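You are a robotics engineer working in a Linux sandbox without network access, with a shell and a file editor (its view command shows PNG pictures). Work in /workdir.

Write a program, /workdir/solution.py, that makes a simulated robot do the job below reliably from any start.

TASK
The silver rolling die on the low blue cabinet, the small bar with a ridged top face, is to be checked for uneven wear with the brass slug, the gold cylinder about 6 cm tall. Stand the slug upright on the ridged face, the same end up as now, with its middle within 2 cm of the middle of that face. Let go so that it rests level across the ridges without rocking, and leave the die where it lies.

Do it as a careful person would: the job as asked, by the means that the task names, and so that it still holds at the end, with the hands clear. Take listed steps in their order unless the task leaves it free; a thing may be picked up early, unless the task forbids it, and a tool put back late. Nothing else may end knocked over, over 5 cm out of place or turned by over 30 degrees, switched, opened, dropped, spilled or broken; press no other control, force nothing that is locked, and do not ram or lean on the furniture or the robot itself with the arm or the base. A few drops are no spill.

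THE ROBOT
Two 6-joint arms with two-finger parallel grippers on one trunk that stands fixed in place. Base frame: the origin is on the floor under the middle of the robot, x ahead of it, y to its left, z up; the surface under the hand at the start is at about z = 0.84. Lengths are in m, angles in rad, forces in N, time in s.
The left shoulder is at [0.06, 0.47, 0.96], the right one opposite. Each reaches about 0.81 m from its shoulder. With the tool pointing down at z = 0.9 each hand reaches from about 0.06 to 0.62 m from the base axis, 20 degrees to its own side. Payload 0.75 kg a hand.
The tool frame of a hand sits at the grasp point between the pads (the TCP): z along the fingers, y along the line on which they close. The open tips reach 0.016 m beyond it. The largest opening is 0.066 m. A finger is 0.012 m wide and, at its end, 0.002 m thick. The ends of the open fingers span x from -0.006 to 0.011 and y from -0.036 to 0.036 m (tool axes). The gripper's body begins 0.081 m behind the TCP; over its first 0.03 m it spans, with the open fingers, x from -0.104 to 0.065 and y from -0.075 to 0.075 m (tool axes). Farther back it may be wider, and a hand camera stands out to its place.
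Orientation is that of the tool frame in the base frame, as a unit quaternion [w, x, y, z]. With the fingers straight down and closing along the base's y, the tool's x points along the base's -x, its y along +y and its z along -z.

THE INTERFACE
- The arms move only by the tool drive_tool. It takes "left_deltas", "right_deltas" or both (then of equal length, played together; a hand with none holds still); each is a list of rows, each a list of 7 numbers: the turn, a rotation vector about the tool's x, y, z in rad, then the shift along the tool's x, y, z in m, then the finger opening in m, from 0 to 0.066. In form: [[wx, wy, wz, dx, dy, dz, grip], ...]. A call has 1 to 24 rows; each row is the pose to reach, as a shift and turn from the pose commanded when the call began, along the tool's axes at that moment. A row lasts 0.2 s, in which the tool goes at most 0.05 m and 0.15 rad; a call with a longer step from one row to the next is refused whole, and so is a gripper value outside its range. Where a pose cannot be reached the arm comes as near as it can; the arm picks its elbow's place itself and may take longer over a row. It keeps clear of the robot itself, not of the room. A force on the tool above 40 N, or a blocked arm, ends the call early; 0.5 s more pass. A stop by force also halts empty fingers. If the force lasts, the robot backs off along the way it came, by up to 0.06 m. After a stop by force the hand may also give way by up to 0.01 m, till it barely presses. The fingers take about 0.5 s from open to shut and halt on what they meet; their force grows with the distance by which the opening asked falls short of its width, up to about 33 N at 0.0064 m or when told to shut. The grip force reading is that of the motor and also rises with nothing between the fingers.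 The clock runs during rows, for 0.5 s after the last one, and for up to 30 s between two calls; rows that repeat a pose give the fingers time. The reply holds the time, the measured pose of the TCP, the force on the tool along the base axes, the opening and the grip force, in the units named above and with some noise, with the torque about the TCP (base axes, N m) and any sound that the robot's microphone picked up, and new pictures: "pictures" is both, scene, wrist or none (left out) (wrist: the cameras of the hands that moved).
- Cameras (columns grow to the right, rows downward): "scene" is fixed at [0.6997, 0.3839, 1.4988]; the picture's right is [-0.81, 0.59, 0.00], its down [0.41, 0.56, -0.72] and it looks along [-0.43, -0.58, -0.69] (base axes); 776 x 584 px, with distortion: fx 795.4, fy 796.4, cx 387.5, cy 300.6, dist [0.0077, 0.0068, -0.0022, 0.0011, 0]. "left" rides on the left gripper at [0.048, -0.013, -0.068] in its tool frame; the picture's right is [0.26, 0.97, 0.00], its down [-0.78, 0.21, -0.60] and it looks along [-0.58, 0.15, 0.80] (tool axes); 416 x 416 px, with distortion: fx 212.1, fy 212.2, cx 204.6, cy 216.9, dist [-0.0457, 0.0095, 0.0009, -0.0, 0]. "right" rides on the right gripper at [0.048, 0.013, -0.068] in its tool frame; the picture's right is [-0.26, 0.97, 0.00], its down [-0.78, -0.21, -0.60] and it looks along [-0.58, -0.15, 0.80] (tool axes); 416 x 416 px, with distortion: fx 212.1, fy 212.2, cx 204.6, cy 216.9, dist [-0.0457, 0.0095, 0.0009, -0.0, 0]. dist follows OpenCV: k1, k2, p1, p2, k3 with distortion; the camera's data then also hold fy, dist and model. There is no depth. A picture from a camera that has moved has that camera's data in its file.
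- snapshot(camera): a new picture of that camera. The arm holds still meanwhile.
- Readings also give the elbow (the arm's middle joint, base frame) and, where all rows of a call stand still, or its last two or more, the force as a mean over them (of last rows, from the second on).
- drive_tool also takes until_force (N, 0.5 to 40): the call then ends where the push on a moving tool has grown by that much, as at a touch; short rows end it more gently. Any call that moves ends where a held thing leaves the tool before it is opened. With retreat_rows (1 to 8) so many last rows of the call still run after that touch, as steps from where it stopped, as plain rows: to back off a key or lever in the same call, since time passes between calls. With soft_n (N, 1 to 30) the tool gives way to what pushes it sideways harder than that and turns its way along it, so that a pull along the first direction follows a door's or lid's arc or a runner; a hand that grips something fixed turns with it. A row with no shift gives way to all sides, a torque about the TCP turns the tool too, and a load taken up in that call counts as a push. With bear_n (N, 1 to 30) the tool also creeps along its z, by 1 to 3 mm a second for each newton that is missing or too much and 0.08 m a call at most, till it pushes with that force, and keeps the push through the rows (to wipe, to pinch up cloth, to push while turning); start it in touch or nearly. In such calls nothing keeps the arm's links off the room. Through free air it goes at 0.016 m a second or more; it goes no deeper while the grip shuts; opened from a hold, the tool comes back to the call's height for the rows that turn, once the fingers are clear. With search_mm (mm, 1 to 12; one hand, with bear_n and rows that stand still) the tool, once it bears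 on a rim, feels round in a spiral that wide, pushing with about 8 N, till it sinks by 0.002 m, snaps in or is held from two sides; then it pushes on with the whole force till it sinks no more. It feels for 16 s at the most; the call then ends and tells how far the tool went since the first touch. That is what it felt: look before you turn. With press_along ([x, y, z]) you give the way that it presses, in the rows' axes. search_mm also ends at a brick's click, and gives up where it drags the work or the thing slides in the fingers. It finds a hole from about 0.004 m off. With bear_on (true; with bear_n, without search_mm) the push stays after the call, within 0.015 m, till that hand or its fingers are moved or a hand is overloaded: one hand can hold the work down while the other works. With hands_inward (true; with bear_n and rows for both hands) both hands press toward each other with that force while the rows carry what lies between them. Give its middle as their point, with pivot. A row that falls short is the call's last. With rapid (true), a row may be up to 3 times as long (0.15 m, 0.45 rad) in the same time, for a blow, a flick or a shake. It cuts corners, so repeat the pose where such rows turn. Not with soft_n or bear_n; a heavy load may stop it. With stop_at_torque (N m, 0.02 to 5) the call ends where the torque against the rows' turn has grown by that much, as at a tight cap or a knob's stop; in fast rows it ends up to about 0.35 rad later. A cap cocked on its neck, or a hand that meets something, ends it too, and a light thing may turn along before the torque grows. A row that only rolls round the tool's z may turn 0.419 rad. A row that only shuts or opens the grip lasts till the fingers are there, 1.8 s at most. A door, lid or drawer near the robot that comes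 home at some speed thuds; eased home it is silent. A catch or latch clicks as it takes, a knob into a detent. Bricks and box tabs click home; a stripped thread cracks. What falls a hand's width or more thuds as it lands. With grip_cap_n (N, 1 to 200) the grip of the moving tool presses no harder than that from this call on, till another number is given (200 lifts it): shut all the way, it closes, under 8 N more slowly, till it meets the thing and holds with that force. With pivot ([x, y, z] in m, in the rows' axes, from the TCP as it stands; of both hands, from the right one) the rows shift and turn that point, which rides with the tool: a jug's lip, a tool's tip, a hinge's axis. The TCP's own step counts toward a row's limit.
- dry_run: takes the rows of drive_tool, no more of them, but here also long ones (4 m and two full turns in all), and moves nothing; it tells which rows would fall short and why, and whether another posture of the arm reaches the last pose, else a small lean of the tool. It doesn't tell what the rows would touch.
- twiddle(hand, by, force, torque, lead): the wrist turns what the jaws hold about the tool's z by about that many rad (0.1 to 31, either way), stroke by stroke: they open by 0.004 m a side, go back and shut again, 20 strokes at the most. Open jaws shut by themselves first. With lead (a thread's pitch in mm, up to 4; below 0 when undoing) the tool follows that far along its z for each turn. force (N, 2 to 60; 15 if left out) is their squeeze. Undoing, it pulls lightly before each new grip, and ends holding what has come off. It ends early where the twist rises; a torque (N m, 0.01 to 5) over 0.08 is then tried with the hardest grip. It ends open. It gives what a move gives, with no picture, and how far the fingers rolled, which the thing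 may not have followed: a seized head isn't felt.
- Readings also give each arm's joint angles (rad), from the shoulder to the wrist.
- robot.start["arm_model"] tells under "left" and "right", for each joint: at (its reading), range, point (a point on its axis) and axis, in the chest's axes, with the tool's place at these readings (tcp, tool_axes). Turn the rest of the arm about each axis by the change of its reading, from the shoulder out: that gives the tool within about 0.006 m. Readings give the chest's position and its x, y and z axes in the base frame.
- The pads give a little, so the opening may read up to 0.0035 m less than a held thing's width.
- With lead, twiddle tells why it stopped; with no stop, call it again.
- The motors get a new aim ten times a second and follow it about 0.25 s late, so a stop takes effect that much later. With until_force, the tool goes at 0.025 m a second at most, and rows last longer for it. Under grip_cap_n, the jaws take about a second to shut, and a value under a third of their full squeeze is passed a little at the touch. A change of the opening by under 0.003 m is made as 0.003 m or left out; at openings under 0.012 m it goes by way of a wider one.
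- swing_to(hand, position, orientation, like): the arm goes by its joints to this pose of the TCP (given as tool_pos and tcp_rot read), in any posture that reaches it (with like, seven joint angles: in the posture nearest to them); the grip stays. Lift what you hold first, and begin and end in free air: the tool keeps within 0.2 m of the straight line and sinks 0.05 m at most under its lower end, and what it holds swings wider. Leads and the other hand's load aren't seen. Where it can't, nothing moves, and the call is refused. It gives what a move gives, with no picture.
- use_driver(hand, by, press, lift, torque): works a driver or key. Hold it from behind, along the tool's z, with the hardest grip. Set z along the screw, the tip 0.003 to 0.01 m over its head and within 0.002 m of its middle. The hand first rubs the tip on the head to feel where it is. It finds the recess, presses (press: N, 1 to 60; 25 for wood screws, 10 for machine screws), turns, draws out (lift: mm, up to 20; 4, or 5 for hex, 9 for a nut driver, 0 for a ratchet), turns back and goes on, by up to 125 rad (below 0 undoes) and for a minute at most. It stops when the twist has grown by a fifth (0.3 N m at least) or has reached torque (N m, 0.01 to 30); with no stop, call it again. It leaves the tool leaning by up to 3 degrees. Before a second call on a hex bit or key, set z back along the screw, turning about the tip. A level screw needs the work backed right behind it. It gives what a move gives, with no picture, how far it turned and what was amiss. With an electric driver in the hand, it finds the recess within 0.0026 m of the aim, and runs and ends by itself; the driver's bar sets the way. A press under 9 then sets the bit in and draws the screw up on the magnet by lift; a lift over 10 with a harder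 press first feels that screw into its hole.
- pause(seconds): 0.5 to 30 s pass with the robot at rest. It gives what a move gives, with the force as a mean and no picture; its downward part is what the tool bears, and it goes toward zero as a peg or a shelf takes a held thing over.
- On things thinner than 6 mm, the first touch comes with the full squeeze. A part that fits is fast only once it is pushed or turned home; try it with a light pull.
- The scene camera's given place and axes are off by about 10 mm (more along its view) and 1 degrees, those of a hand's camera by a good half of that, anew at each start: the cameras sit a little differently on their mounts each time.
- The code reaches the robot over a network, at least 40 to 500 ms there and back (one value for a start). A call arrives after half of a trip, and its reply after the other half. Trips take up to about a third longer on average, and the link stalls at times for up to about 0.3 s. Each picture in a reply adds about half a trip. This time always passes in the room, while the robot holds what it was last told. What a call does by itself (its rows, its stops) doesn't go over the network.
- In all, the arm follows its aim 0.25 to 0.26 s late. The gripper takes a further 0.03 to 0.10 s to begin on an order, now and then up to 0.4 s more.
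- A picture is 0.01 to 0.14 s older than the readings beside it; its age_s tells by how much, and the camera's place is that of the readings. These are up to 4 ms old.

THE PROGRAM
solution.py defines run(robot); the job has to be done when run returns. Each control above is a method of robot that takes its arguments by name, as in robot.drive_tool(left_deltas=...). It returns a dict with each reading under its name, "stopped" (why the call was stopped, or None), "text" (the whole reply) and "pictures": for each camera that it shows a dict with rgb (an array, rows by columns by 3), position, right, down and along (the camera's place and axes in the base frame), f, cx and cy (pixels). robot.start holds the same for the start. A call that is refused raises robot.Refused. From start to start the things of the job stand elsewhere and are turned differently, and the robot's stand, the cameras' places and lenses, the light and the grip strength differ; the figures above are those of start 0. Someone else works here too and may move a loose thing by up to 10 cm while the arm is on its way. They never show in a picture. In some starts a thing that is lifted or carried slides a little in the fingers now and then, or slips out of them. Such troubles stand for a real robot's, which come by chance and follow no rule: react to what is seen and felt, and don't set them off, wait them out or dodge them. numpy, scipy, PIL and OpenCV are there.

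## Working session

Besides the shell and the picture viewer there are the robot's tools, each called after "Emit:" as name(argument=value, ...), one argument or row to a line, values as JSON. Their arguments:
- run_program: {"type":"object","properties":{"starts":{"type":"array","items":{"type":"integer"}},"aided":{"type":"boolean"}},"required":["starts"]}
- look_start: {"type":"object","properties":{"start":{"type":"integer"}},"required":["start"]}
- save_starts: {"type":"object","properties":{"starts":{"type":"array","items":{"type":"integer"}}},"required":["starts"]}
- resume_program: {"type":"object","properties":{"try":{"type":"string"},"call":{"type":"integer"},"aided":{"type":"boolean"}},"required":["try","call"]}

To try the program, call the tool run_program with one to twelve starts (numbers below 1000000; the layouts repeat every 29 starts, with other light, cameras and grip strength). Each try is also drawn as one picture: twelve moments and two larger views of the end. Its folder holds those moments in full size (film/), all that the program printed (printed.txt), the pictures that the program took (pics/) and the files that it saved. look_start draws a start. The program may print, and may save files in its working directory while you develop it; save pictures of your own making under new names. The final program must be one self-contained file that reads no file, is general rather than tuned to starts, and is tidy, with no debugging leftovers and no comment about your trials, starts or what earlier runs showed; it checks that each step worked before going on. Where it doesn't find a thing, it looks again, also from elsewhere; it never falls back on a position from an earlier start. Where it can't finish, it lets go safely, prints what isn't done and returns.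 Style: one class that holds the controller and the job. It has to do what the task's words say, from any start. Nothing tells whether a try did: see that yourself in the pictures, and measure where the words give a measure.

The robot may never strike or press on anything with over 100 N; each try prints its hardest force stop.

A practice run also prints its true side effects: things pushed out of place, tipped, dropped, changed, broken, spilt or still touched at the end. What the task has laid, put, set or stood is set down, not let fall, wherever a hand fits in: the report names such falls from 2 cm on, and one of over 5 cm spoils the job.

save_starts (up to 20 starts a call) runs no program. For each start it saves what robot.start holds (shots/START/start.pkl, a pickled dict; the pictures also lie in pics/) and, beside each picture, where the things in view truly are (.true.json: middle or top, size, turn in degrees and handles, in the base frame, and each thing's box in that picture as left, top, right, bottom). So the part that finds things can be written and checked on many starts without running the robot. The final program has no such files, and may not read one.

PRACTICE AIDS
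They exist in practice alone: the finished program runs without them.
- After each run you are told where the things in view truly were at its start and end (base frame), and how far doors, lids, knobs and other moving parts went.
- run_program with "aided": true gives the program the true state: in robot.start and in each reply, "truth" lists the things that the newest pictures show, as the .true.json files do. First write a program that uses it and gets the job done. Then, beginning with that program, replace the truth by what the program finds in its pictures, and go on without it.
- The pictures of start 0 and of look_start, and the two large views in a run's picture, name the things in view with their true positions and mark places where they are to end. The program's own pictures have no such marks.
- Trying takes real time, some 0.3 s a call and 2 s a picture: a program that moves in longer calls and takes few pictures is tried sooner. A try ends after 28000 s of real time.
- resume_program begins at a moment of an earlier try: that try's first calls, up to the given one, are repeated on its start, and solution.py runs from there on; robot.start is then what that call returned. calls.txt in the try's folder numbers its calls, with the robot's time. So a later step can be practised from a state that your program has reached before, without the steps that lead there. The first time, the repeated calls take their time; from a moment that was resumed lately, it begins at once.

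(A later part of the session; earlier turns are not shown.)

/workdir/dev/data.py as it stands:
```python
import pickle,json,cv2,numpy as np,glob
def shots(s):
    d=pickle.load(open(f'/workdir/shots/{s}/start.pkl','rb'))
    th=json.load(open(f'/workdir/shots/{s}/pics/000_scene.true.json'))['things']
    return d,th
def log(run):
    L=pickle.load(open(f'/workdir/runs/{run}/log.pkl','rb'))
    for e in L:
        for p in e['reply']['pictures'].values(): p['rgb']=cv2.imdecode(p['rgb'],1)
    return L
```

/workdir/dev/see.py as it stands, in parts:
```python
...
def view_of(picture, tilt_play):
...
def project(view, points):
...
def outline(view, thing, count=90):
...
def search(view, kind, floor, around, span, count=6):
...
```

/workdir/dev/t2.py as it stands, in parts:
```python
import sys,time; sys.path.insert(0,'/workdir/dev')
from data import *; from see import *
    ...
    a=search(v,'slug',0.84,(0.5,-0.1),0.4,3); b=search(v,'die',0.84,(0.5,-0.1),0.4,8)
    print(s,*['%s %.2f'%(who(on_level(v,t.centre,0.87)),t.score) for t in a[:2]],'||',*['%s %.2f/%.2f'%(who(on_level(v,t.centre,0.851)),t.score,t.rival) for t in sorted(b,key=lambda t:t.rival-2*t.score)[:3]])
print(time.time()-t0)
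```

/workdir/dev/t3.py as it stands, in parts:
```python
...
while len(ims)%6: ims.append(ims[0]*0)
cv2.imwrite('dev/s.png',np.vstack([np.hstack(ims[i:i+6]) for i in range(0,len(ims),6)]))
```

```bash
cd /workdir; cat > dev/show.py <<'E'
import sys,time; sys.path.insert(0,'/workdir/dev')
from data import *; from see import *
def draw(im,v,t,col,txt=''):
    P=project(v,outline(v,t,60)[0])
    for q in P: cv2.circle(im,tuple(np.round(q).astype(int)),1,col,-1)
    cv2.putText(im,txt,tuple(np.round(P.min(0)).astype(int)),0,0.5,col,1)
if __name__=='__main__':
  ims=[]
  for s in map(int,sys.argv[1:]):
    d,th=shots(s); p=d['pictures']['scene']; v=view_of(p,0.02); im=p['rgb'][...,::-1].copy()
    for t in search(v,'slug',0.84,(0.5,-0.1),0.4,3): draw(im,v,t,(0,255,0),'%.2f'%t.score)
    for t in search(v,'die',0.84,(0.5,-0.1),0.4,8): draw(im,v,t,(0,0,255),'%.2f/%.2f'%(t.score,t.rival))
    ims.append(cv2.resize(im,None,fx=.85,fy=.85,interpolation=cv2.INTER_AREA))
  cv2.imwrite('dev/s.png',np.vstack([np.hstack(ims[i:i+3]) for i in range(0,len(ims),3)]))
E
python dev/show.py 24 29 32 38 26 21
```

```text
(no output)
```

View /workdir/dev/s.png

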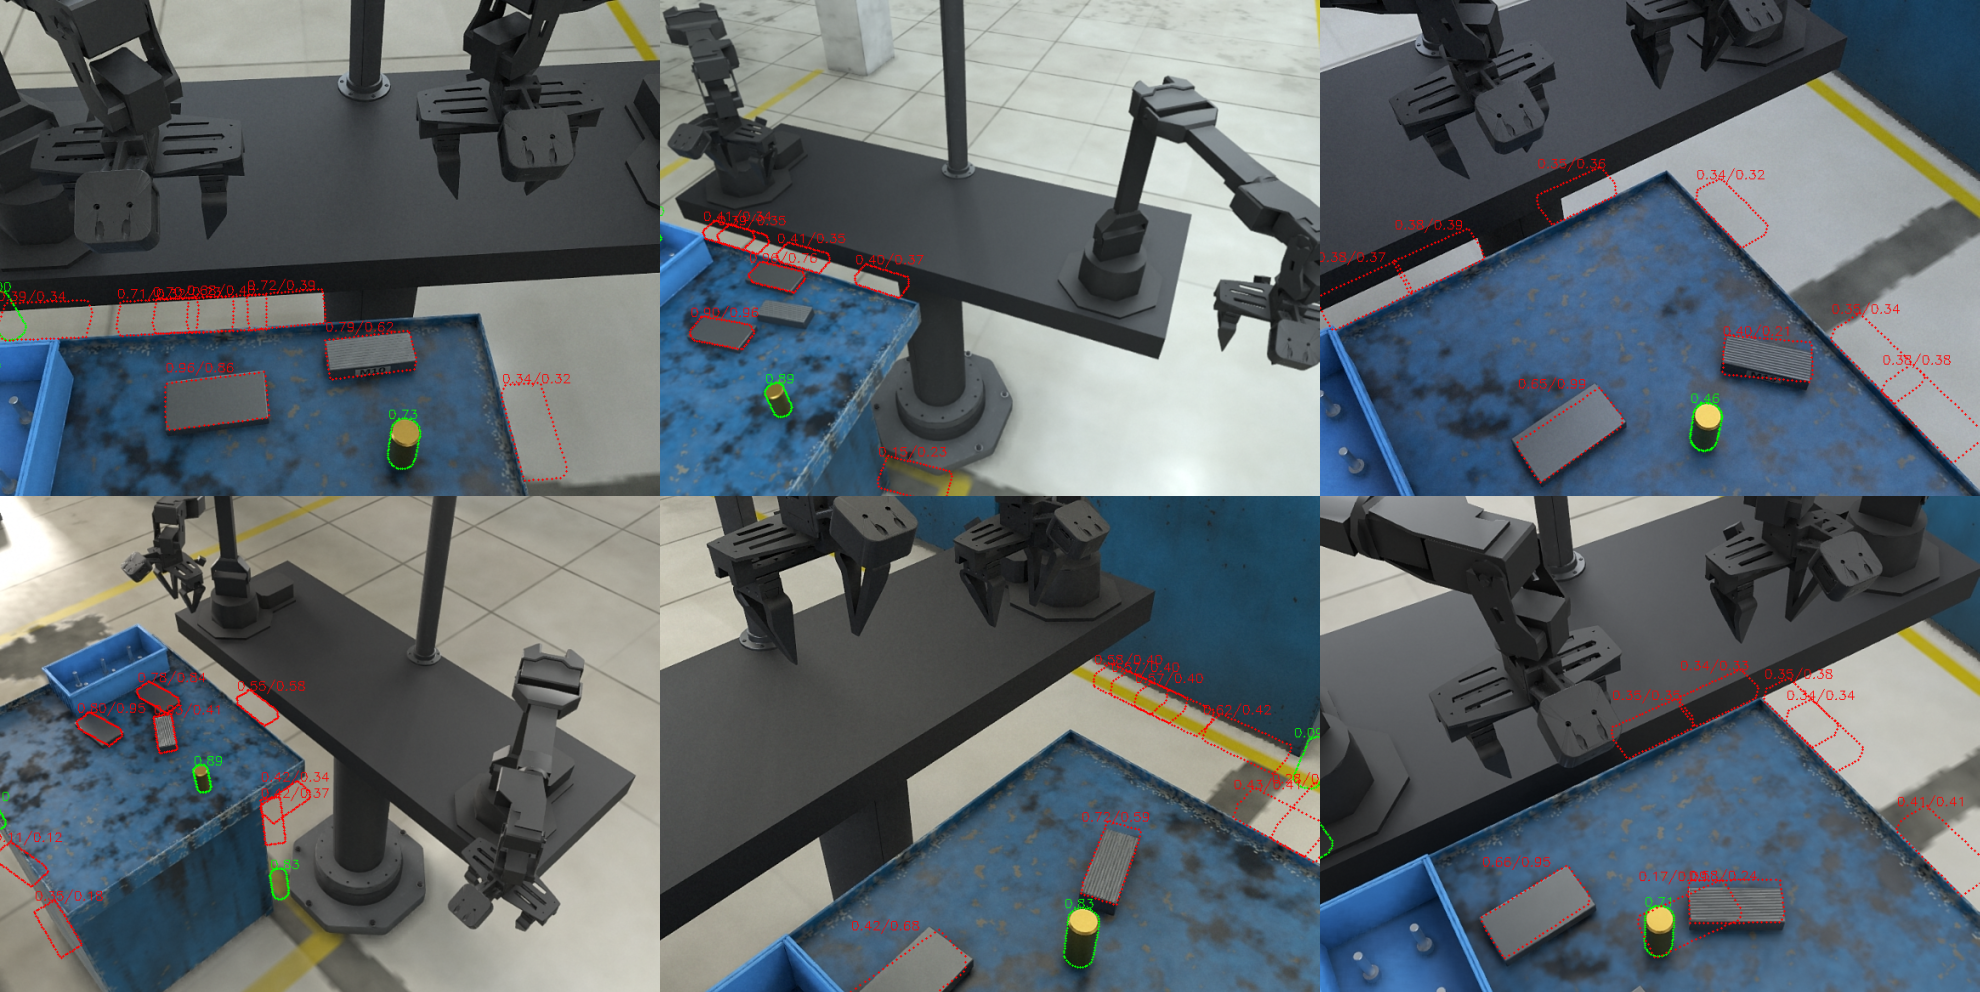

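```bash
cd /workdir; cat > dev/t4.py <<'E'
import sys,time; sys.path.insert(0,'/workdir/dev')
from data import *; from see import *
np.set_printoptions(precision=2,suppress=True,linewidth=150)
R=[]
for s in range(40):
    d,th=shots(s); p=d['pictures']['scene']
    logs=np.log(cv2.GaussianBlur(p['rgb'].astype(np.float32),(0,0),0.8)+6); w=(logs[...,0]+logs[...,1])/2-logs[...,2]; l=logs.mean(2)
    b=[t for t in th if t['name']=='rolling die'][0]['box']; c=(np.array(b[:2])+b[2:])//2
    top=np.median(w[c[1]-8:c[1],c[0]-4:c[0]+4])
    n=np.abs(w)<0.2
    R.append([top,np.median(w[n]),np.median(w[n&(l<np.median(l[n]))]),np.median(w[n&(l>np.median(l[n]))])])
R=np.array(R); print(R.std(0),R.mean(0),(R-R[:,:1]).std(0),np.abs(R-R[:,:1]).max(0))
E
python dev/t4.py
```

```text
[0.05 0.06 0.05 0.05] [ 0.01  0.02 -0.    0.07] [0.   0.02 0.01 0.03] [0.   0.07 0.05 0.11]
```

```bash
cd /workdir; cat > dev/see.py <<'E'
import itertools
from types import SimpleNamespace

import cv2
import numpy as np
from scipy import ndimage
from scipy.spatial.transform import Rotation

UP = np.array([0.0, 0.0, 1.0])
TABLE = 0.84
SLUG_RADIUS, SLUG_HEIGHT, CHAMFER = 0.015, 0.06, 0.002
DIE, PLATE = np.array([0.10, 0.04, 0.022]), np.array([0.11, 0.06, 0.014])
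RING = np.array([[np.cos(a), np.sin(a), 0] for a in np.radians(np.arange(0, 360, 10))])
CUBE = np.array(list(itertools.product((-0.5, 0.5), repeat=3)))
SHAPES = {
    'slug': np.vstack([RING * SLUG_RADIUS - UP * SLUG_HEIGHT / 2,
                       RING * SLUG_RADIUS + UP * (SLUG_HEIGHT / 2 - CHAMFER),
                       RING * (SLUG_RADIUS - CHAMFER) + UP * SLUG_HEIGHT / 2]),
    'die': CUBE * DIE,
    'plate': CUBE * PLATE,
}
P = SimpleNamespace(light=0.7, top=1, sat=0.5)


def turn(axis, angle):
    return Rotation.from_euler(axis, angle).as_matrix()


def view_of(picture, tilt_play):
    logs = np.log(cv2.GaussianBlur(picture['rgb'].astype(np.float32), (0, 0), 0.8) + 6)
    light = logs.mean(axis=2)
    warmth = (logs[..., 0] + logs[..., 1]) / 2 - logs[..., 2]
    neutral = np.abs(warmth) < 0.2
    warmth -= np.median(warmth[neutral & (light <= np.median(light[neutral]))])
    hidden = np.where(ndimage.maximum_filter(warmth, 5) > 0.4, np.nan, 0).astype(np.float32)
    return SimpleNamespace(
        origin=np.array(picture['position']),
        axes=np.array([picture['right'], picture['down'], picture['along']]),
        focal=np.array([picture['f'], picture.get('fy', picture['f'])]),
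        centre=np.array([picture['cx'], picture['cy']]),
        dist=picture.get('dist', np.zeros(5)),
        tilt_play=tilt_play,
        warmth=warmth,
        gold=np.clip(warmth / 0.5, -0.2, 1),
        grey=np.clip(1 + warmth / 0.4, 0, 1.1) + hidden,
        light=light + hidden)


def project(view, points):
    local = (points - view.origin) @ view.axes.T
    xy = local[..., :2] / np.maximum(local[..., 2:], 0.005)
    k1, k2, p1, p2, k3 = view.dist
    near = np.clip(xy, -1.5, 1.5)
    r2 = (near ** 2).sum(axis=-1, keepdims=True)
    skew = np.array([p2, p1])
    xy = xy * (1 + r2 * (k1 + r2 * (k2 + r2 * k3))) + 2 * near * (near @ skew)[..., None] + r2 * skew
    return xy * view.focal + view.centre


def sample(image, pixels):
    flat = np.clip(pixels, -9, 9999).astype(np.float32).reshape(len(pixels), -1, 2)
    return cv2.remap(image, flat, None, cv2.INTER_LINEAR, borderValue=np.nan).reshape(pixels.shape[:-1])


def on_level(view, point, height):
    return view.origin + (point - view.origin) * (height - view.origin[2]) / (point[2] - view.origin[2])


def rim(view, corners, count):
    pixels = project(view, corners)
    hull = cv2.convexHull(pixels.astype(np.float32), returnPoints=False)[:, 0]
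    hull = np.r_[hull, hull[0]]
    sides = np.diff(pixels[hull], axis=0)
    length = np.linalg.norm(sides, axis=1) + 1e-9
    place = np.interp((np.arange(count) + 0.5) / count, np.r_[0, np.cumsum(length)] / length.sum(), np.arange(len(hull)))
    side, share = place.astype(int), place[:, None] % 1
    points = corners[hull[side]] * (1 - share) + corners[hull[side + 1]] * share
    return points, (sides / length[:, None])[side, ::-1] * [1, -1]


def outline(view, thing, count=90):
    corners = thing.centre + SHAPES[thing.kind] @ thing.axes.T
    if thing.kind == 'slug' or not P.top:
        return rim(view, corners, count)
    if P.top == 2:
        return rim(view, corners[1::2], count)
    return map(np.vstack, zip(rim(view, corners, count * 2 // 3), rim(view, corners[1::2], count * 2 // 3)))


def contrast(view, kind, inside, outside):
    if kind == 'slug':
        return sample(view.gold, inside) - sample(view.gold, outside)
    shade = np.abs(sample(view.light, inside) - sample(view.light, outside)).clip(0, P.sat)
    return sample(view.grey, inside) - sample(view.grey, outside) + P.light * shade


def fit(view, thing, reaches, height_play, tilt_play):
    fitted = SimpleNamespace(**vars(thing))
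    for reach in reaches:
        points, normals = outline(view, fitted)
        pixels = project(view, points)
        steps = np.linspace(-2.5, 2.5, 21) * reach
        line = pixels[:, None] + steps[:, None] * normals[:, None]
        half = max(1.0, reach / 4) * normals[:, None]
        edge = np.nan_to_num(contrast(view, thing.kind, line - half, line + half)).clip(0) ** 3
        edge *= np.exp(-0.5 * (steps / reach) ** 2)
        offset = edge @ steps / (edge.sum(axis=1) + 1e-12)
        weight = edge.max(axis=1) / (edge.max(axis=1) + 0.15 ** 3)
        weight *= 0.3 / (1 + (reach / 3) ** 2) / (1 + (offset / reach) ** 2)
        slope = ((project(view, points[:, None] + 1e-4 * np.eye(3)) - pixels[:, None]) * normals[:, None]).sum(axis=2) / 1e-4
        jacobian = np.c_[slope, np.cross(points - fitted.centre, slope)]
        axis = fitted.axes[:, 2]
        prior = np.diag([1e3, 1e3, height_play ** -2, 1, 1, 1])
        prior[3:, 3:] += (np.eye(3) - np.outer(axis, axis)) / tilt_play ** 2
        wanted = np.r_[0, 0, thing.centre[2] - fitted.centre[2], np.cross(axis, thing.axes[:, 2])]
        step = np.linalg.solve(jacobian.T @ (weight[:, None] * jacobian) + prior, jacobian.T @ (weight * offset) + prior @ wanted)
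        fitted.centre = fitted.centre + step[:3]
        fitted.axes = Rotation.from_rotvec(step[3:]).as_matrix() @ fitted.axes
    fitted.score = rate(view, fitted)
    return fitted


def rate(view, thing):
    points, normals = outline(view, thing)
    pixels, middle = project(view, points), project(view, thing.centre)
    step = contrast(view, thing.kind, pixels - 2 * normals, pixels + 2 * normals)
    inner = sample(view.gold if thing.kind == 'slug' else view.grey, middle + (pixels - middle)[:, None] * np.linspace(0.2, 0.9, 6)[:, None])
    seen = np.isfinite(step)
    if seen.mean() < 0.3 or np.isnan(inner).all():
        return 0.0
    strength = np.clip(step[seen] / 0.3, -1, 1).sum() / (seen.sum() + 0.3 * (~seen).sum())
    return strength * np.clip(inner[np.isfinite(inner)] / 0.5, 0, 1).mean()


def thing_at(kind, place, yaw=0.0):
    return SimpleNamespace(kind=kind, centre=np.array(place, float), axes=turn('z', yaw))


CELL = 0.004
GRID = np.stack(np.meshgrid(np.arange(0.16, 0.92, CELL), np.arange(-0.56, 0.4, CELL), [0.0], indexing='ij'), axis=-1)[:, :, 0]


def cabinet_top(view):
    blue = ndimage.binary_opening(sample(view.warmth, project(view, GRID + TABLE * UP)) < -0.15, iterations=2)
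    labels, count = ndimage.label(blue)
    top = np.zeros(blue.shape, np.uint8)
    if count:
        largest = labels == np.argmax(np.bincount(labels[blue]))
        cv2.fillConvexPoly(top, cv2.convexHull(cv2.findNonZero(largest.astype(np.uint8))), 1)
    return top > 0


def candidates(view, kind, floor, region, count):
    shape = SHAPES[kind]
    height = np.ptp(shape[:, 2])
    mask = np.clip(view.gold * 1.5 if kind == 'slug' else (view.grey - 0.4) * 2, 0, 1)
    layers = [sample(mask, project(view, GRID + UP * (floor + height * share))) for share in (0.1, 0.5, 0.9)]
    footprint = np.nan_to_num((np.fmin.reduce(layers) + layers[2]) / 2, nan=0.3)
    yaws = np.radians([0] if kind == 'slug' else np.arange(0, 180, 10))
    scores = []
    for yaw in yaws:
        inside = np.zeros((43, 43), np.uint8)
        corners = (shape @ turn('z', yaw).T)[:, 1::-1] / CELL + 21
        cv2.fillConvexPoly(inside, cv2.convexHull(np.round(corners * 16).astype(np.int32)), 1, shift=4)
        border = cv2.dilate(inside, np.ones((7, 7), np.uint8)) - inside
        scores.append(cv2.filter2D(footprint, -1, inside / inside.sum() - border / border.sum()))
    best, which = np.max(scores, axis=0) * region, np.argmax(scores, axis=0)
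    peaks = np.argwhere((best == ndimage.maximum_filter(best, 9)) & (best > 0.1))
    peaks = sorted(map(tuple, peaks), key=lambda peak: -best[peak])[:count]
    return [thing_at(kind, GRID[peak] + UP * (floor + height / 2), yaws[which[peak]]) for peak in peaks]


def search(view, kind, floor, region, count=6):
    found = []
    for guess in candidates(view, kind, floor, region, count):
        size = view.focal[0] / np.linalg.norm(guess.centre - view.origin)
        reaches = np.geomspace(0.006 * size, 1.2, 9)
        thing = fit(view, guess, reaches, 0.015, view.tilt_play)
        if kind == 'die':
            rival = SimpleNamespace(kind='plate', centre=guess.centre - UP * 0.004, axes=turn('z', np.arctan2(thing.axes[1, 0], thing.axes[0, 0])))
            thing.rival = fit(view, rival, np.r_[reaches[:2], reaches], 0.015, view.tilt_play).score
        found.append(thing)
    return sorted(found, key=lambda thing: -thing.score)


def top_face(view, thing):
    size = np.ptp(SHAPES[thing.kind], axis=0)
    x, y = np.meshgrid(np.arange(-0.045, 0.045, 0.001), np.arange(-0.018, 0.018, 0.0005), indexing='ij')
    local = np.stack([x, y, np.full_like(x, size[2] / 2)], axis=-1)
    return sample(view.light, project(view, thing.centre + local @ thing.axes.T))
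E
cat > dev/t2.py <<'E'
import sys,time; sys.path.insert(0,'/workdir/dev')
from data import *; from see import *
np.set_printoptions(precision=2,suppress=True,linewidth=170)
V=[]
for s in range(40):
    d,th=shots(s); v=view_of(d['pictures']['scene'],0.02); V.append((v,cabinet_top(v),th))
def split(L,v,th,nm,z):
    c=np.array([t for t in th if t['name']==nm][0]['centre'])
    g=[t for t in L if np.linalg.norm(on_level(v,t.centre,z)-c)<0.042]; return g,[t for t in L if all(t is not u for u in g)]
A=[]
for v,reg,th in V:
    g,b=split(search(v,'slug',0.84,reg,3),v,th,'brass slug',0.87); A.append([max([t.score for t in x]+[0]) for x in (g,b)])
print(np.array(A).T)
for top,light in ((0,0),(0,0.7),(1,0.7),(1,1.2),(2,0.7),(2,1.2)):
    P.top=top;P.light=light; A=[]
    for v,reg,th in V:
        g,b=split(search(v,'die',0.84,reg,7),v,th,'rolling die',0.851); A.append([max([2*t.score-t.rival for t in x]+[0]) for x in (g,b)]+[max([t.score for t in g]+[0])])
    A=np.array(A); m=A[:,0]-A[:,1]; i=np.argsort(m)[:6]; print(top,light,i,m[i],np.median(m).round(2),np.sort(A[:,2])[:5])
E
python dev/t2.py
```

```text
[[0.94 0.97 0.75 0.96 0.97 0.98 0.98 0.93 0.96 0.96 0.96 1.   0.83 0.77 0.88 0.95 0.99 0.98 0.76 0.94 0.98 0.78 0.   0.99 0.84 0.95 0.9  0.97 0.93 0.96 0.99 0.89 0.63
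  0.99 0.98 0.77 0.99 0.96 0.94 0.88]
 [0.09 0.   0.   0.23 0.   0.   0.16 0.   0.   0.   0.41 0.14 0.   0.   0.1  0.   0.   0.   0.17 0.   0.   0.   0.   0.04 0.   0.   0.   0.11 0.   0.09 0.03 0.   0.
  0.   0.11 0.   0.08 0.   0.81 0.  ]]
0 0 [24 11 18 22  1 28] [-0.04  0.12  0.24  0.28  0.37  0.41] 0.57 [0.67 0.69 0.75 0.8  0.83]
0 0.7 [24 21 18 31  5 28] [-0.    0.08  0.17  0.22  0.24  0.25] 0.44 [0.67 0.73 0.82 0.85 0.88]
1 0.7 [32 33 25  9  4 39] [0.12 0.3  0.33 0.36 0.38 0.4 ] 0.57 [0.77 0.91 0.91 0.92 0.94]
1 1.2 [32 33  9 25  4 10] [0.09 0.19 0.25 0.3  0.3  0.31] 0.45 [0.79 0.94 0.95 0.96 0.96]
2 0.7 [32 33  4 29 25 11] [-0.23 -0.21 -0.18 -0.12 -0.06 -0.05] 0.37 [0.73 0.93 0.96 0.97 0.97]
2 1.2 [33 32 29 17 25  4] [-0.22 -0.19 -0.11 -0.08 -0.04  0.02] 0.32 [0.77 0.98 0.98 0.98 0.99]
```

```bash
cd /workdir; cat > dev/show.py <<'E'
import sys,time; sys.path.insert(0,'/workdir/dev')
from data import *; from see import *
def draw(im,v,t,col,txt=''):
    P=project(v,tuple(outline(v,t,60))[0])
    for q in P: cv2.circle(im,tuple(np.round(q).astype(int)),1,col,-1)
    cv2.putText(im,txt,tuple(np.round(P.min(0)).astype(int)),0,0.5,col,1)
if __name__=='__main__':
  ims=[]
  for s in map(int,sys.argv[1:]):
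    d,th=shots(s); p=d['pictures']['scene']; v=view_of(p,0.02); im=p['rgb'][...,::-1].copy(); reg=cabinet_top(v)
    for q in project(v,GRID[reg&~ndimage.binary_erosion(reg)]+TABLE*UP): cv2.circle(im,tuple(np.round(q).astype(int)),1,(255,0,255),-1)
    for t in search(v,'slug',0.84,reg,3): draw(im,v,t,(0,255,0),'%.2f'%t.score)
    for t in search(v,'die',0.84,reg,7): draw(im,v,t,(0,0,255),'%.2f/%.2f'%(t.score,t.rival))
    ims.append(cv2.resize(im,None,fx=.85,fy=.85,interpolation=cv2.INTER_AREA))
  cv2.imwrite('dev/s.png',np.vstack([np.hstack(ims[i:i+3]) for i in range(0,len(ims),3)]))
E
python dev/show.py 22 38 32
```

```text
(no output)
```

View /workdir/dev/s.png

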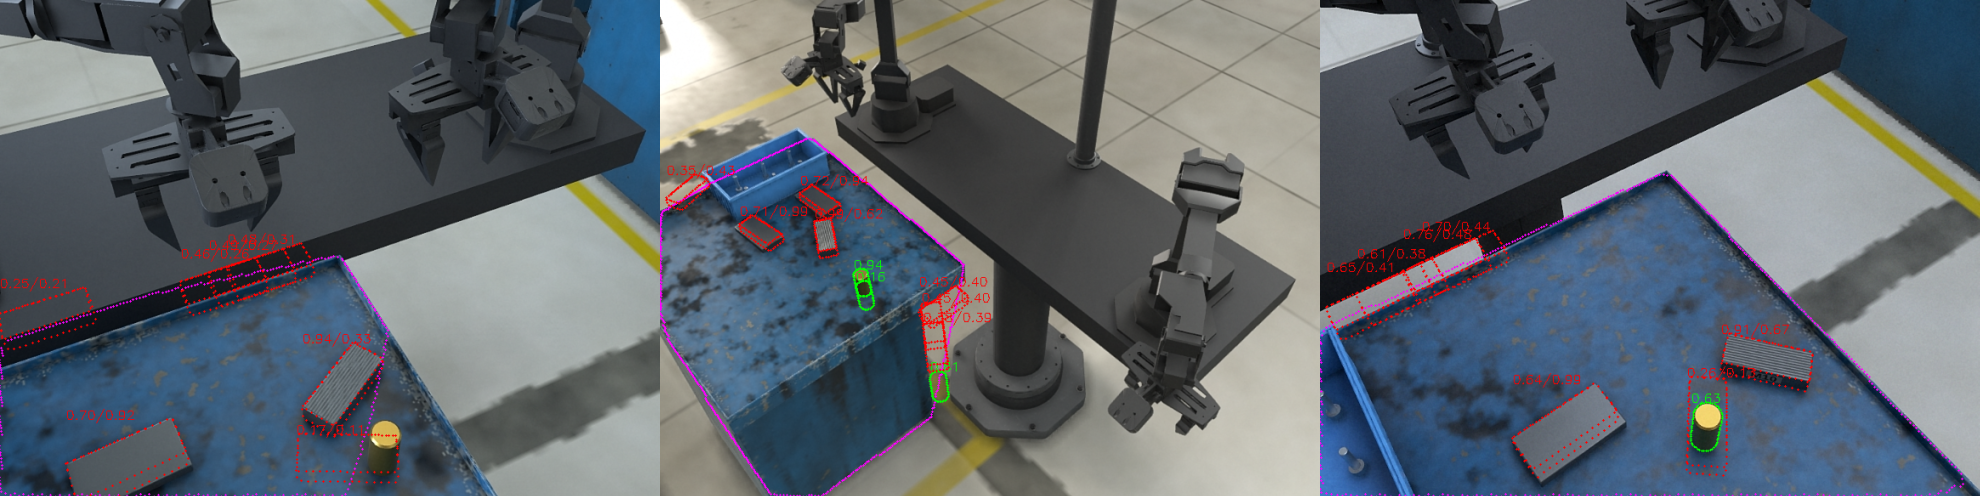

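```bash
cd /workdir; python - <<'E'
s=open('dev/see.py').read()
s=s.replace("""    labels, count = ndimage.label(blue)
""","""    labels, count = ndimage.label(ndimage.binary_dilation(blue, iterations=5))
""").replace("largest = labels == np.argmax(np.bincount(labels[blue]))","largest = blue & (labels == np.argmax(np.bincount(labels[blue])))")
s=s.replace("np.max(scores, axis=0) * region,","np.max(scores, axis=0),").replace("& (best > 0.1))","& (best > 0.1) & region)")
open('dev/see.py','w').write(s)
E
sed -i 's/for top,light in .*/for top,light in ((1,0.7),(1,0.5)):/' dev/t2.py; python dev/t2.py
cat > dev/t5.py <<'E'
import sys,time,glob,os; sys.path.insert(0,'/workdir/dev')
from data import *; from see import *; from show import draw
np.set_printoptions(precision=1,suppress=True,linewidth=170)
runs=sorted(os.path.basename(r) for r in glob.glob('runs/00[89]_*'))
D=[]
for run in runs:
    for e in log(run):
        for c,p in e['reply']['pictures'].items():
            T={t['name']:t for t in e['reply'].get('truth',[])}
            if c!='scene' and e['tag']!='start': D.append((run,e['tag'],c,p,T,e['reply']))
pickle.dump(D,open('dev/wrist.pkl','wb'))
E
python dev/t5.py; cat > dev/t6.py <<'E'
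import sys,time,glob,os; sys.path.insert(0,'/workdir/dev')
from data import *; from see import *; from show import draw
np.set_printoptions(precision=1,suppress=True,linewidth=170)
D=pickle.load(open('dev/wrist.pkl','rb'))
def near(c,r): return np.linalg.norm(GRID[...,:2]-np.array(c)[:2],axis=-1)<r
def tilt(t): return np.degrees(t.axes[:2,2])
last=None
for run,tag,c,p,T,r in D:
    if tag not in ('high','near','at','shut'): continue
    v=view_of(p,0.07); c0=np.array(T['brass slug']['centre'])
    L=search(v,'slug',0.84,near(c0,0.13),3)
    if run!=last: print('\n'+run[4:],end=' '); last=run
    if not L: print(tag,'MISS',end=' | '); continue
    t=L[0]; print(tag,'%.2f'%t.score,np.round((t.centre-c0)*1e3).astype(int),tilt(t),end=' | ')
E
python dev/t6.py
```

```text
[[0.94 0.97 0.75 0.96 0.97 0.98 0.98 0.93 0.96 0.96 0.96 1.   0.83 0.77 0.88 0.95 0.99 0.98 0.76 0.94 0.   0.78 0.99 0.99 0.84 0.95 0.9  0.97 0.93 0.96 0.99 0.89 0.63
  0.99 0.98 0.77 0.99 0.96 0.94 0.88]
 [0.09 0.   0.   0.23 0.   0.   0.16 0.   0.   0.   0.   0.14 0.   0.   0.08 0.   0.   0.   0.16 0.   0.   0.   0.   0.04 0.   0.   0.   0.11 0.   0.   0.03 0.   0.
  0.   0.11 0.   0.08 0.   0.21 0.  ]]
1 0.7 [32 25 33  9 17 39] [0.12 0.33 0.36 0.36 0.37 0.4 ] 0.6 [0.77 0.91 0.91 0.92 0.94]
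1 0.5 [32 39 25  9 15 17] [0.15 0.36 0.41 0.43 0.45 0.47] 0.65 [0.74 0.87 0.89 0.91 0.92]

start1 high 0.98 [ 14   5 -14] [ 0.9 -0.6] | near 1.00 [ 16   6 -10] [ 0.5 -1.1] | at 1.00 [14  6 -6] [3.4 0.8] | shut 0.97 [14  5 -6] [ 1.7 -0. ] | 
start34 high 1.00 [7 6 0] [ 2.  -2.1] | near 1.00 [0 0 4] [-3.5 -4.7] | at 1.00 [-2 -1  4] [-1.5 -3.8] | shut 0.99 [-2  0  4] [-2.1 -4.4] | 
start4 high 1.00 [  6 -18 -10] [-2.7 -3.1] | near 0.97 [ -3 -19  -5] [-5.1 -0.6] | at 0.98 [ -5 -16  -4] [-4.6 -1. ] | shut 0.85 [ -5 -17  -3] [-0.8 -0.2] | 
start5 high 1.00 [9 1 4] [ 0.6 -2.5] | near 1.00 [ 7 -2  7] [ 1.4 -2.3] | at 0.95 [ 4 -3  6] [-1.8 -3.2] | shut 0.89 [ 4 -3  6] [-1.8 -3.8] | 
start0 high 0.99 [  3 -11 -19] [-2.2 -4.2] | near 1.00 [ -2 -11 -13] [-2.3 -4.9] | at MISS | shut 0.04 [-54  12   3] [-0.7 -1.4] | 
start10 high 0.99 [ 12   1 -14] [ 2.9 -1.8] | near 1.00 [ 8 -1 -8] [ 4.5 -1.6] | at 1.00 [ 5 -3 -4] [ 2.6 -2.1] | shut 0.99 [ 5 -3 -3] [ 3.  -0.5] | 
start11 high 0.93 [ 9 -5 -9] [0.4 2.3] | near 0.90 [ 8  2 -4] [0.  2.3] | at 0.93 [ 9  4 -3] [0.8 1.6] | shut 0.98 [ 9  5 -3] [-0.8  3.5] | 
start12 high 1.00 [ 21  15 -20] [3.  0.1] | near 1.00 [18  5 -9] [3.3 0.4] | at 0.98 [17  1 -5] [ 2.4 -0.5] | shut 1.00 [15  0 -5] [ 1.2 -1.4] | 
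start13 high 0.97 [14 12 -6] [-0.2  1.2] | near 0.99 [ 7 11 -3] [-0.2  1.8] | at 0.99 [ 3 10 -2] [-1.4  1.3] | shut 0.98 [ 4 10 -1] [-2.3  0. ] | 
start15 high 0.99 [16  6 -3] [2.1 1. ] | near 1.00 [6 1 5] [1.  0.3] | at 1.00 [ 2 -1  7] [-1.  -0.4] | shut 1.00 [2 0 7] [-1.  -1.3] | 
start16 high 0.94 [10 -6 -3] [1.  1.4] | near 0.91 [ 4 -2  1] [1.5 0.9] | at 0.93 [ 2 -1  3] [1.1 0.9] | shut 0.96 [1 0 3] [0.7 2.1] | 
start2 high 0.98 [ 18   0 -11] [ 2.7 -1. ] | near 1.00 [12 -5 -5] [ 3.1 -1.1] | at 1.00 [ 9 -8 -1] [ 0.9 -1.4] | shut 1.00 [ 9 -7 -1] [ 2.  -1.4] | 
start6 high 1.00 [ 14   5 -13] [ 1.6 -1.1] | near 1.00 [  9   7 -10] [2.8 0.6] | at 1.00 [ 5  7 -7] [ 1.6 -0.4] | shut 1.00 [ 4  6 -7] [-0.1 -1.3] | 
start7 high 0.96 [ 10   8 -12] [3.2 0.6] | near 0.98 [ 7 -1 -4] [ 3.6 -0.2] | at 1.00 [ 6 -5 -1] [ 2.7 -0.5] | shut 0.99 [ 5 -5 -1] [ 1.  -1.4] | 
start8 high 0.98 [ 11  -8 -16] [3.7 2.4] | near 1.00 [ 9 -2 -9] [5.3 1.5] | at 1.00 [ 7  2 -5] [2.5 3.4] | shut 0.99 [ 8  0 -5] [4.1 2.4] | 
start9 high 0.99 [ 6  5 -9] [2.1 1.9] | near 1.00 [ 5  3 -6] [1.5 1.7] | at 1.00 [ 2  0 -4] [-0.7 -0.7] | shut 1.00 [ 3  1 -4] [1.1 0.9] | 
```

```bash
cd /workdir; cat > dev/t7.py <<'E'
import sys,time,glob,os; sys.path.insert(0,'/workdir/dev')
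from data import *; from see import *; from show import draw
np.set_printoptions(precision=1,suppress=True,linewidth=170)
D=pickle.load(open('dev/wrist.pkl','rb'))
def near(c,r): return np.linalg.norm(GRID[...,:2]-np.array(c)[:2],axis=-1)<r
last=None; ims=[]
for run,tag,c,p,T,r in D:
    if tag not in ('at','shut'): continue
    v=view_of(p,0.07); c0=np.array(T['brass slug']['centre'])
    w,x,y,z=r[c+'_tcp_rot']; R=Rotation.from_quat([x,y,z,w]).as_matrix(); P0=np.array(r[c+'_tool_pos'])
    t=fit(v,thing_at('slug',c0),np.geomspace(20,1.2,12),0.015,0.07)
    if run!=last: print('\n'+run[4:],c,'cam',(v.origin-P0)@R*1e3,end=' '); last=run
    print(tag,'%.2f'%t.score,'seen',(t.centre-P0)@R*1e3,'true',(c0-P0)@R*1e3,end=' | ')
    if run[4:] in ('start4','start1','start12','start0','start15','start34'):
        im=p['rgb'][...,::-1].copy(); draw(im,v,t,(0,0,255)); 
        for yy in (-1,0,1):
            for zz in (0,0.016): cv2.circle(im,tuple(np.round(project(v,P0+R@[0,yy*r[c+'_width']/2,zz])).astype(int)),3,(0,255,0),-1)
        ims.append(cv2.resize(im[::-1,::-1],(320,320)))
cv2.imwrite('dev/s.png',np.vstack([np.hstack(ims[0::2]),np.hstack(ims[1::2])]))
E
python dev/t7.py
```

```text
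start1 right cam [ 47.3  11.8 -67.8] at 1.00 seen [ 4.  -4.7 23.4] true [ 9.1 -0.1  8.1] | shut 0.98 seen [ 5.   2.4 22.6] true [9.7 6.5 8. ] | 
start34 right cam [ 47.2  12.3 -67.1] at 1.00 seen [10.1 -0.5  2.1] true [12.2 -0.9  5.7] | shut 0.98 seen [11.9 -0.6  0.7] true [14.4 -1.5  4.1] | 
start4 left cam [ 48.4 -11.8 -67.4] at 0.98 seen [  7.8 -13.4  17. ] true [ 7.2  2.8 10.6] | shut 0.85 seen [ 6.2  4.  16.7] true [ 7.5 20.4 10.1] | 
start5 right cam [ 47.7  11.9 -68.1] at 0.95 seen [ 4.3 -6.8  5.3] true [10.8 -2.5  6.7] | shut 0.89 seen [ 4.6 -5.6  5.3] true [10.9 -1.4  6.9] | 
start0 left cam [ 47.6 -11.9 -67.4] at 0.99 seen [12.2 -8.5 17.8] true [6.9 1.3 7.8] | shut 0.87 seen [12.6 -3.2 16.3] true [7.2 6.8 7. ] | 
start10 right cam [ 48.   12.5 -68.1] at 1.00 seen [ 5.8 -3.8 15.2] true [ 5.7  1.5 10.5] | shut 0.99 seen [ 6.6 -1.5 14.7] true [ 6.3  3.8 10.8] | 
start11 left cam [ 47.7 -12.2 -66.7] at 0.93 seen [ 4.  10.1 15.5] true [ 5.6  0.8 10.8] | shut 0.99 seen [ 4.9  2.  14.4] true [ 6.5 -7.2 10.2] | 
start12 right cam [ 48.1  11.9 -68.1] at 0.99 seen [ -2.4 -10.9  21. ] true [ 6.  -0.   9.6] | shut 0.99 seen [-1.3 -4.7 20.4] true [6.4 5.8 9.9] | 
start13 right cam [ 48.4  12.9 -68.1] at 0.99 seen [ 1.   5.2 16.8] true [ 7.4 -1.  10.7] | shut 0.99 seen [ 2.7 -0.4 16.1] true [ 8.9 -6.4 10.4] | 
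start15 right cam [ 47.8  13.2 -67.8] at 1.00 seen [ 2.  -2.   4.8] true [ 7.4 -0.2  9.9] | shut 0.99 seen [ 2.2 -4.7  4.9] true [ 7.7 -3.2 10. ] | 
start16 left cam [ 48. -13. -67.] at 0.92 seen [2.9 0.5 8.9] true [ 6.  -0.1 10.6] | shut 0.95 seen [3.2 2.9 8.5] true [ 5.8  2.3 10.8] | 
start2 right cam [ 47.6  11.8 -67.9] at 0.99 seen [  5.2 -11.   13. ] true [7.9 0.2 9.8] | shut 1.00 seen [ 6.5 -4.2 12.7] true [9.3 6.6 9.6] | 
start6 right cam [ 48.2  13.3 -68. ] at 1.00 seen [ 4.2  2.5 21.5] true [ 6.5  0.1 11.7] | shut 1.00 seen [ 4.3 -1.5 21.3] true [ 6.5 -4.  11.7] | 
start7 right cam [ 47.7  11.6 -67.6] at 1.00 seen [ 7.9 -6.5 12.2] true [ 9.2  0.5 10.5] | shut 0.99 seen [ 8.2  0.4 11.8] true [ 9.4  7.  10.4] | 
start8 left cam [ 48.6 -12.3 -67.5] at 1.00 seen [ 4.9  7.5 15.7] true [5.5 0.8 9.2] | shut 0.99 seen [ 6.3  0.3 15.6] true [ 7.6 -5.8  9.1] | 
start9 right cam [ 47.3  12.4 -67.2] at 1.00 seen [ 5.7 -0.3 14. ] true [ 5.   1.6 10. ] | shut 1.00 seen [ 4.5  1.6 14.6] true [ 4.8  3.2 10.2] | 
```

View /workdir/dev/s.png

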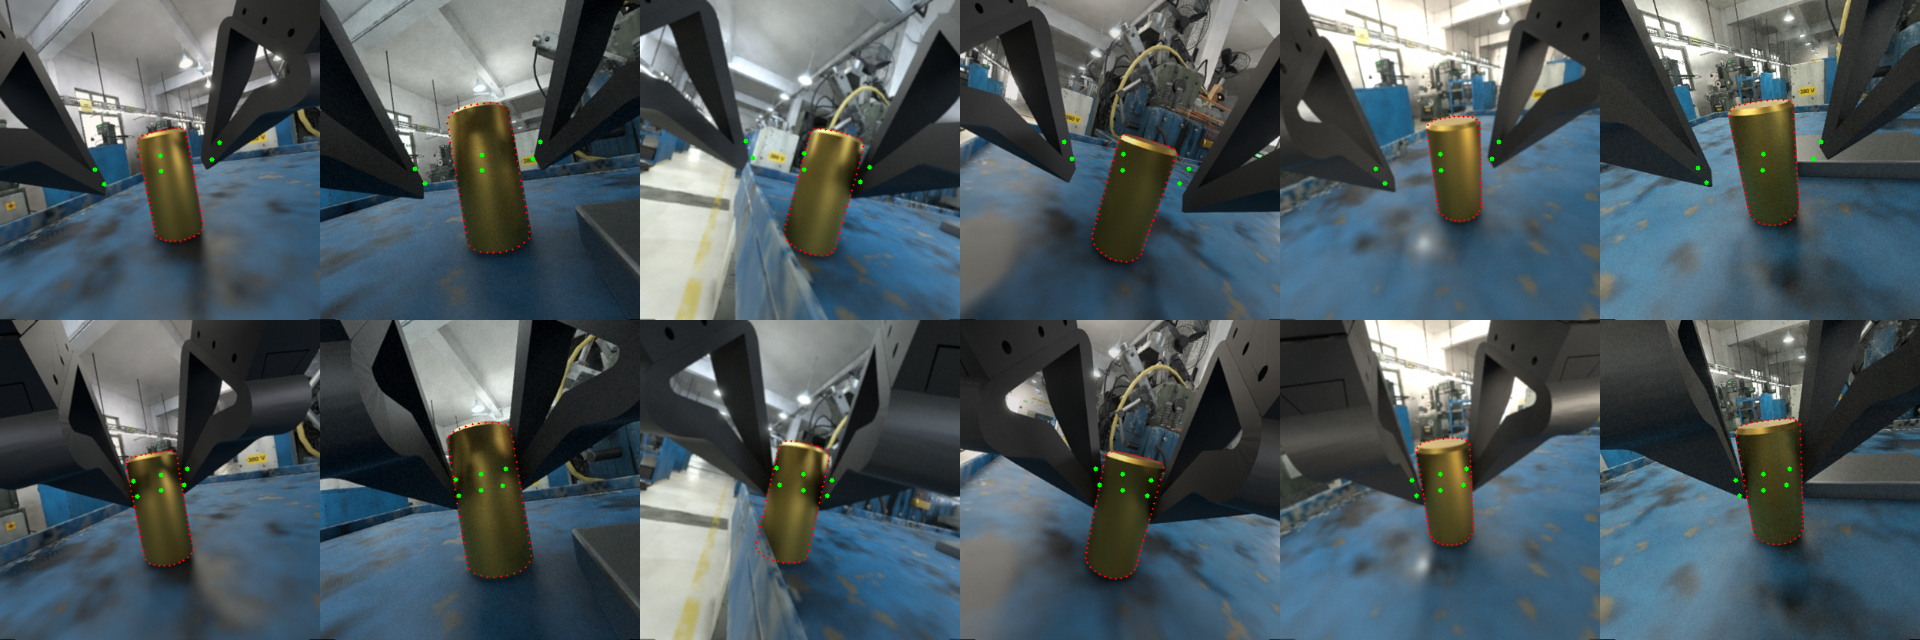

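```bash
cd /workdir; python - <<'E'
s=open('dev/see.py').read()
s=s.replace("    return top > 0\n","    return ndimage.binary_dilation(top, iterations=3)\n").replace("light=0.7","light=0.5")
open('dev/see.py','w').write(s)
E
sed -i 's/for top,light in .*/for top,light in ((1,0.5),):/' dev/t2.py; python dev/t2.py
cat > dev/t8.py <<'E'
import sys,time,glob,os; sys.path.insert(0,'/workdir/dev')
from data import *; from see import *; from show import draw
np.set_printoptions(precision=1,suppress=True,linewidth=170)
D=pickle.load(open('dev/wrist.pkl','rb'))
def near(c,r): return np.linalg.norm(GRID[...,:2]-np.array(c)[:2],axis=-1)<r
rng=np.random.default_rng(0)
for top,light in ((0,0),(0,0.25),(1,0.25),(1,0.5)):
  P.top=top;P.light=light; E={}; ims=[]
  for run,tag,c,p,T,r in D:
    if tag not in ('before','over','low','back','away'): continue
    v=view_of(p,0.07); c0=np.array(T['brass slug']['centre']); d0=np.array(T['rolling die']['centre'])
    s=max((fit(v,thing_at('slug',c0),np.geomspace(k,1.2,12),0.015,0.1) for k in (24,10)),key=lambda t:t.score)
    g=thing_at('die',d0+(s.centre-c0)+rng.normal(0,0.004,3),np.radians(T['rolling die']['yaw']+rng.normal(0,3)))
    d=max((fit(v,g,np.geomspace(k,1.2,12),0.01,0.06) for k in (16,8)),key=lambda t:t.score)
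    foot=s.centre-0.03*s.axes[:,2]
    e=((s.centre-d.centre)-(c0-d0))*1e3
    yaw=(np.degrees(np.arctan2(d.axes[1,0],d.axes[0,0]))-T['rolling die']['yaw']+90)%180-90
    E.setdefault(tag,[]).append(np.r_[e,np.degrees(np.arccos(s.axes[:,2]@d.axes[:,2]))-T['brass slug']['tilt'],s.score*100,d.score*100,yaw])
    if tag==sys.argv[1]:
        im=p['rgb'][...,::-1].copy(); draw(im,v,s,(0,255,0)); draw(im,v,d,(0,0,255)); im=im[::-1,::-1][116:,58:358].copy(); cv2.putText(im,run[9:]+str(np.round(e)),(5,20),0,0.6,(0,255,255),2); ims.append(im)
  print(top,light)
  for tag,A in E.items():
    A=np.array(A); print(' ',tag,'mean',A.mean(0),'sd',A.std(0),'max',np.abs(A[:,:4]).max(0),'min',A[:,4:6].min(0))
  if (top,light)==(0,0):
    while len(ims)%6: ims.append(ims[0]*0)
    cv2.imwrite('dev/s.png',np.vstack([np.hstack(ims[i:i+6]) for i in range(0,len(ims),6)]))
E
python dev/t8.py over
```

```text
[[0.94 0.97 0.75 0.96 0.97 0.98 0.98 0.93 0.96 0.96 0.96 1.   0.83 0.77 0.88 0.95 0.99 0.98 0.76 0.94 0.98 0.78 0.99 0.99 0.84 0.95 0.9  0.97 0.93 0.96 0.99 0.89 0.63
  0.99 0.98 0.77 0.99 0.96 0.94 0.88]
 [0.09 0.   0.12 0.23 0.   0.   0.16 0.   0.08 0.   0.   0.14 0.15 0.   0.1  0.   0.   0.   0.17 0.   0.14 0.   0.   0.04 0.   0.   0.   0.13 0.   0.   0.03 0.   0.
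  0.   0.11 0.   0.08 0.   0.18 0.  ]]
1 0.5 [32 39 15 25  9 17] [0.15 0.36 0.39 0.41 0.43 0.47] 0.6 [0.74 0.87 0.89 0.91 0.92]
0 0
  before mean [ 0.5  0.1  1.2  1.5 95.9 72.5 -2.2] sd [ 2.5  3.   3.2  1.4  3.8 12.3  3.1] max [8.  7.  6.5 4.3] min [88.6 41.4]
  over mean [-0.6 -1.9  4.3  2.2 96.8 80.  -0.8] sd [3.5 6.7 4.  2.1 2.8 8.6 2.3] max [ 8.3 24.7 13.4  6.4] min [90.1 62.9]
  low mean [-1.2 -1.7  2.4  1.9 96.5 78.4 -0.8] sd [ 5.6  5.4  3.   2.2  3.  10.1  2.4] max [19.6 18.8 10.1  6.7] min [90.  62.6]
  back mean [-1.5 -1.8  4.   4.3 99.6 83.8 -0.7] sd [7.8 8.1 6.2 2.6 1.1 7.8 2.6] max [25.6 28.5 20.8  9.7] min [95.6 66.9]
  away mean [ 0.1 -2.4  2.5  4.6 99.6 84.7 -0.6] sd [7.3 8.  7.  2.  0.5 8.9 3.2] max [18.5 24.9 19.6 10.1] min [98.4 62. ]
0 0.25
  before mean [-0.2 -1.1  1.2  1.8 95.9 74.7 -1.6] sd [ 2.4  3.7  4.   1.6  3.8 11.3  3.6] max [8.2 7.6 9.6 4.3] min [88.6 50.7]
  over mean [-1.  -1.6  3.4  2.1 96.8 79.7  0.2] sd [ 3.9  4.5  3.7  2.8  2.8 15.8  4.1] max [ 9.2 11.6 11.1  7.3] min [90.1 27. ]
  low mean [-1.8 -0.9  2.9  2.  96.5 80.8 -0.6] sd [5.9 5.3 3.  2.  3.  9.6 2.2] max [20.5 19.1 10.3  6.9] min [90.  64.1]
  back mean [-1.1 -1.3  3.9  4.7 99.6 86.1 -0.8] sd [7.3 7.9 5.9 3.  1.1 7.3 2.5] max [24.  28.1 20.2 11.2] min [95.6 69.1]
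  away mean [-1.  -2.9  3.6  4.2 99.6 86.5 -0.5] sd [8.2 9.8 8.3 2.1 0.5 8.6 2.8] max [20.2 26.4 21.  10.4] min [98.4 64.6]
1 0.25
  before mean [ 1.4 -0.5  0.1  2.6 95.9 70.5 -1. ] sd [ 3.2  3.1  4.4  2.8  3.8 13.8  4.3] max [10.   7.  11.8  8.7] min [88.6 47.7]
  over mean [ 0.7 -0.9  2.1  5.  96.8 80.7 -0.6] sd [ 2.6  2.7  2.6  4.7  2.8 11.5  2.4] max [ 5.3  8.   7.5 17.5] min [90.1 52.2]
  low mean [ 0.  -0.3  1.6  4.  96.5 80.7 -0.7] sd [ 3.9  1.8  1.7  3.9  3.  11.6  2.4] max [11.2  5.2  6.2 16.7] min [90.  49.6]
  back mean [ 1.7 -0.3  0.6  7.5 99.6 82.6 -0.9] sd [2.6 2.2 2.3 4.3 1.1 9.6 2.6] max [ 6.1  4.2  6.6 18.9] min [95.6 59.6]
  away mean [ 4.7  0.9 -2.5  7.  99.6 84.9 -0.9] sd [2.9 5.5 3.4 2.2 0.5 9.3 2.6] max [10.5 14.4  9.  11.4] min [98.4 59.2]
1 0.5
  before mean [ 1.3 -0.2  0.3  2.4 95.9 74.6 -0.9] sd [ 3.1  2.7  4.3  2.8  3.8 11.7  4.2] max [10.2  5.9 12.1  8.9] min [88.6 51.2]
  over mean [ 0.8 -0.3  2.3  5.3 96.8 82.5 -0.5] sd [ 2.6  2.   2.3  4.9  2.8 11.2  2.5] max [ 5.5  4.8  7.8 17.8] min [90.1 58.9]
  low mean [-0.1 -0.4  1.5  4.1 96.5 80.8 -0.2] sd [ 4.9  2.4  2.2  4.2  3.  14.9  2.9] max [15.9  6.9  6.4 17. ] min [90.  43.3]
  back mean [ 1.3 -0.5  0.9  7.3 99.6 86.8 -0.6] sd [2.9 2.2 3.  4.7 1.1 8.7 2.6] max [ 6.4  4.2  8.  22. ] min [95.6 62.3]
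  away mean [ 4.2  0.1 -2.2  6.9 99.6 87.5 -0.9] sd [2.5 4.6 3.3 2.3 0.5 8.1 2.6] max [ 7.9 10.5  9.4 11.1] min [98.4 62.7]
```

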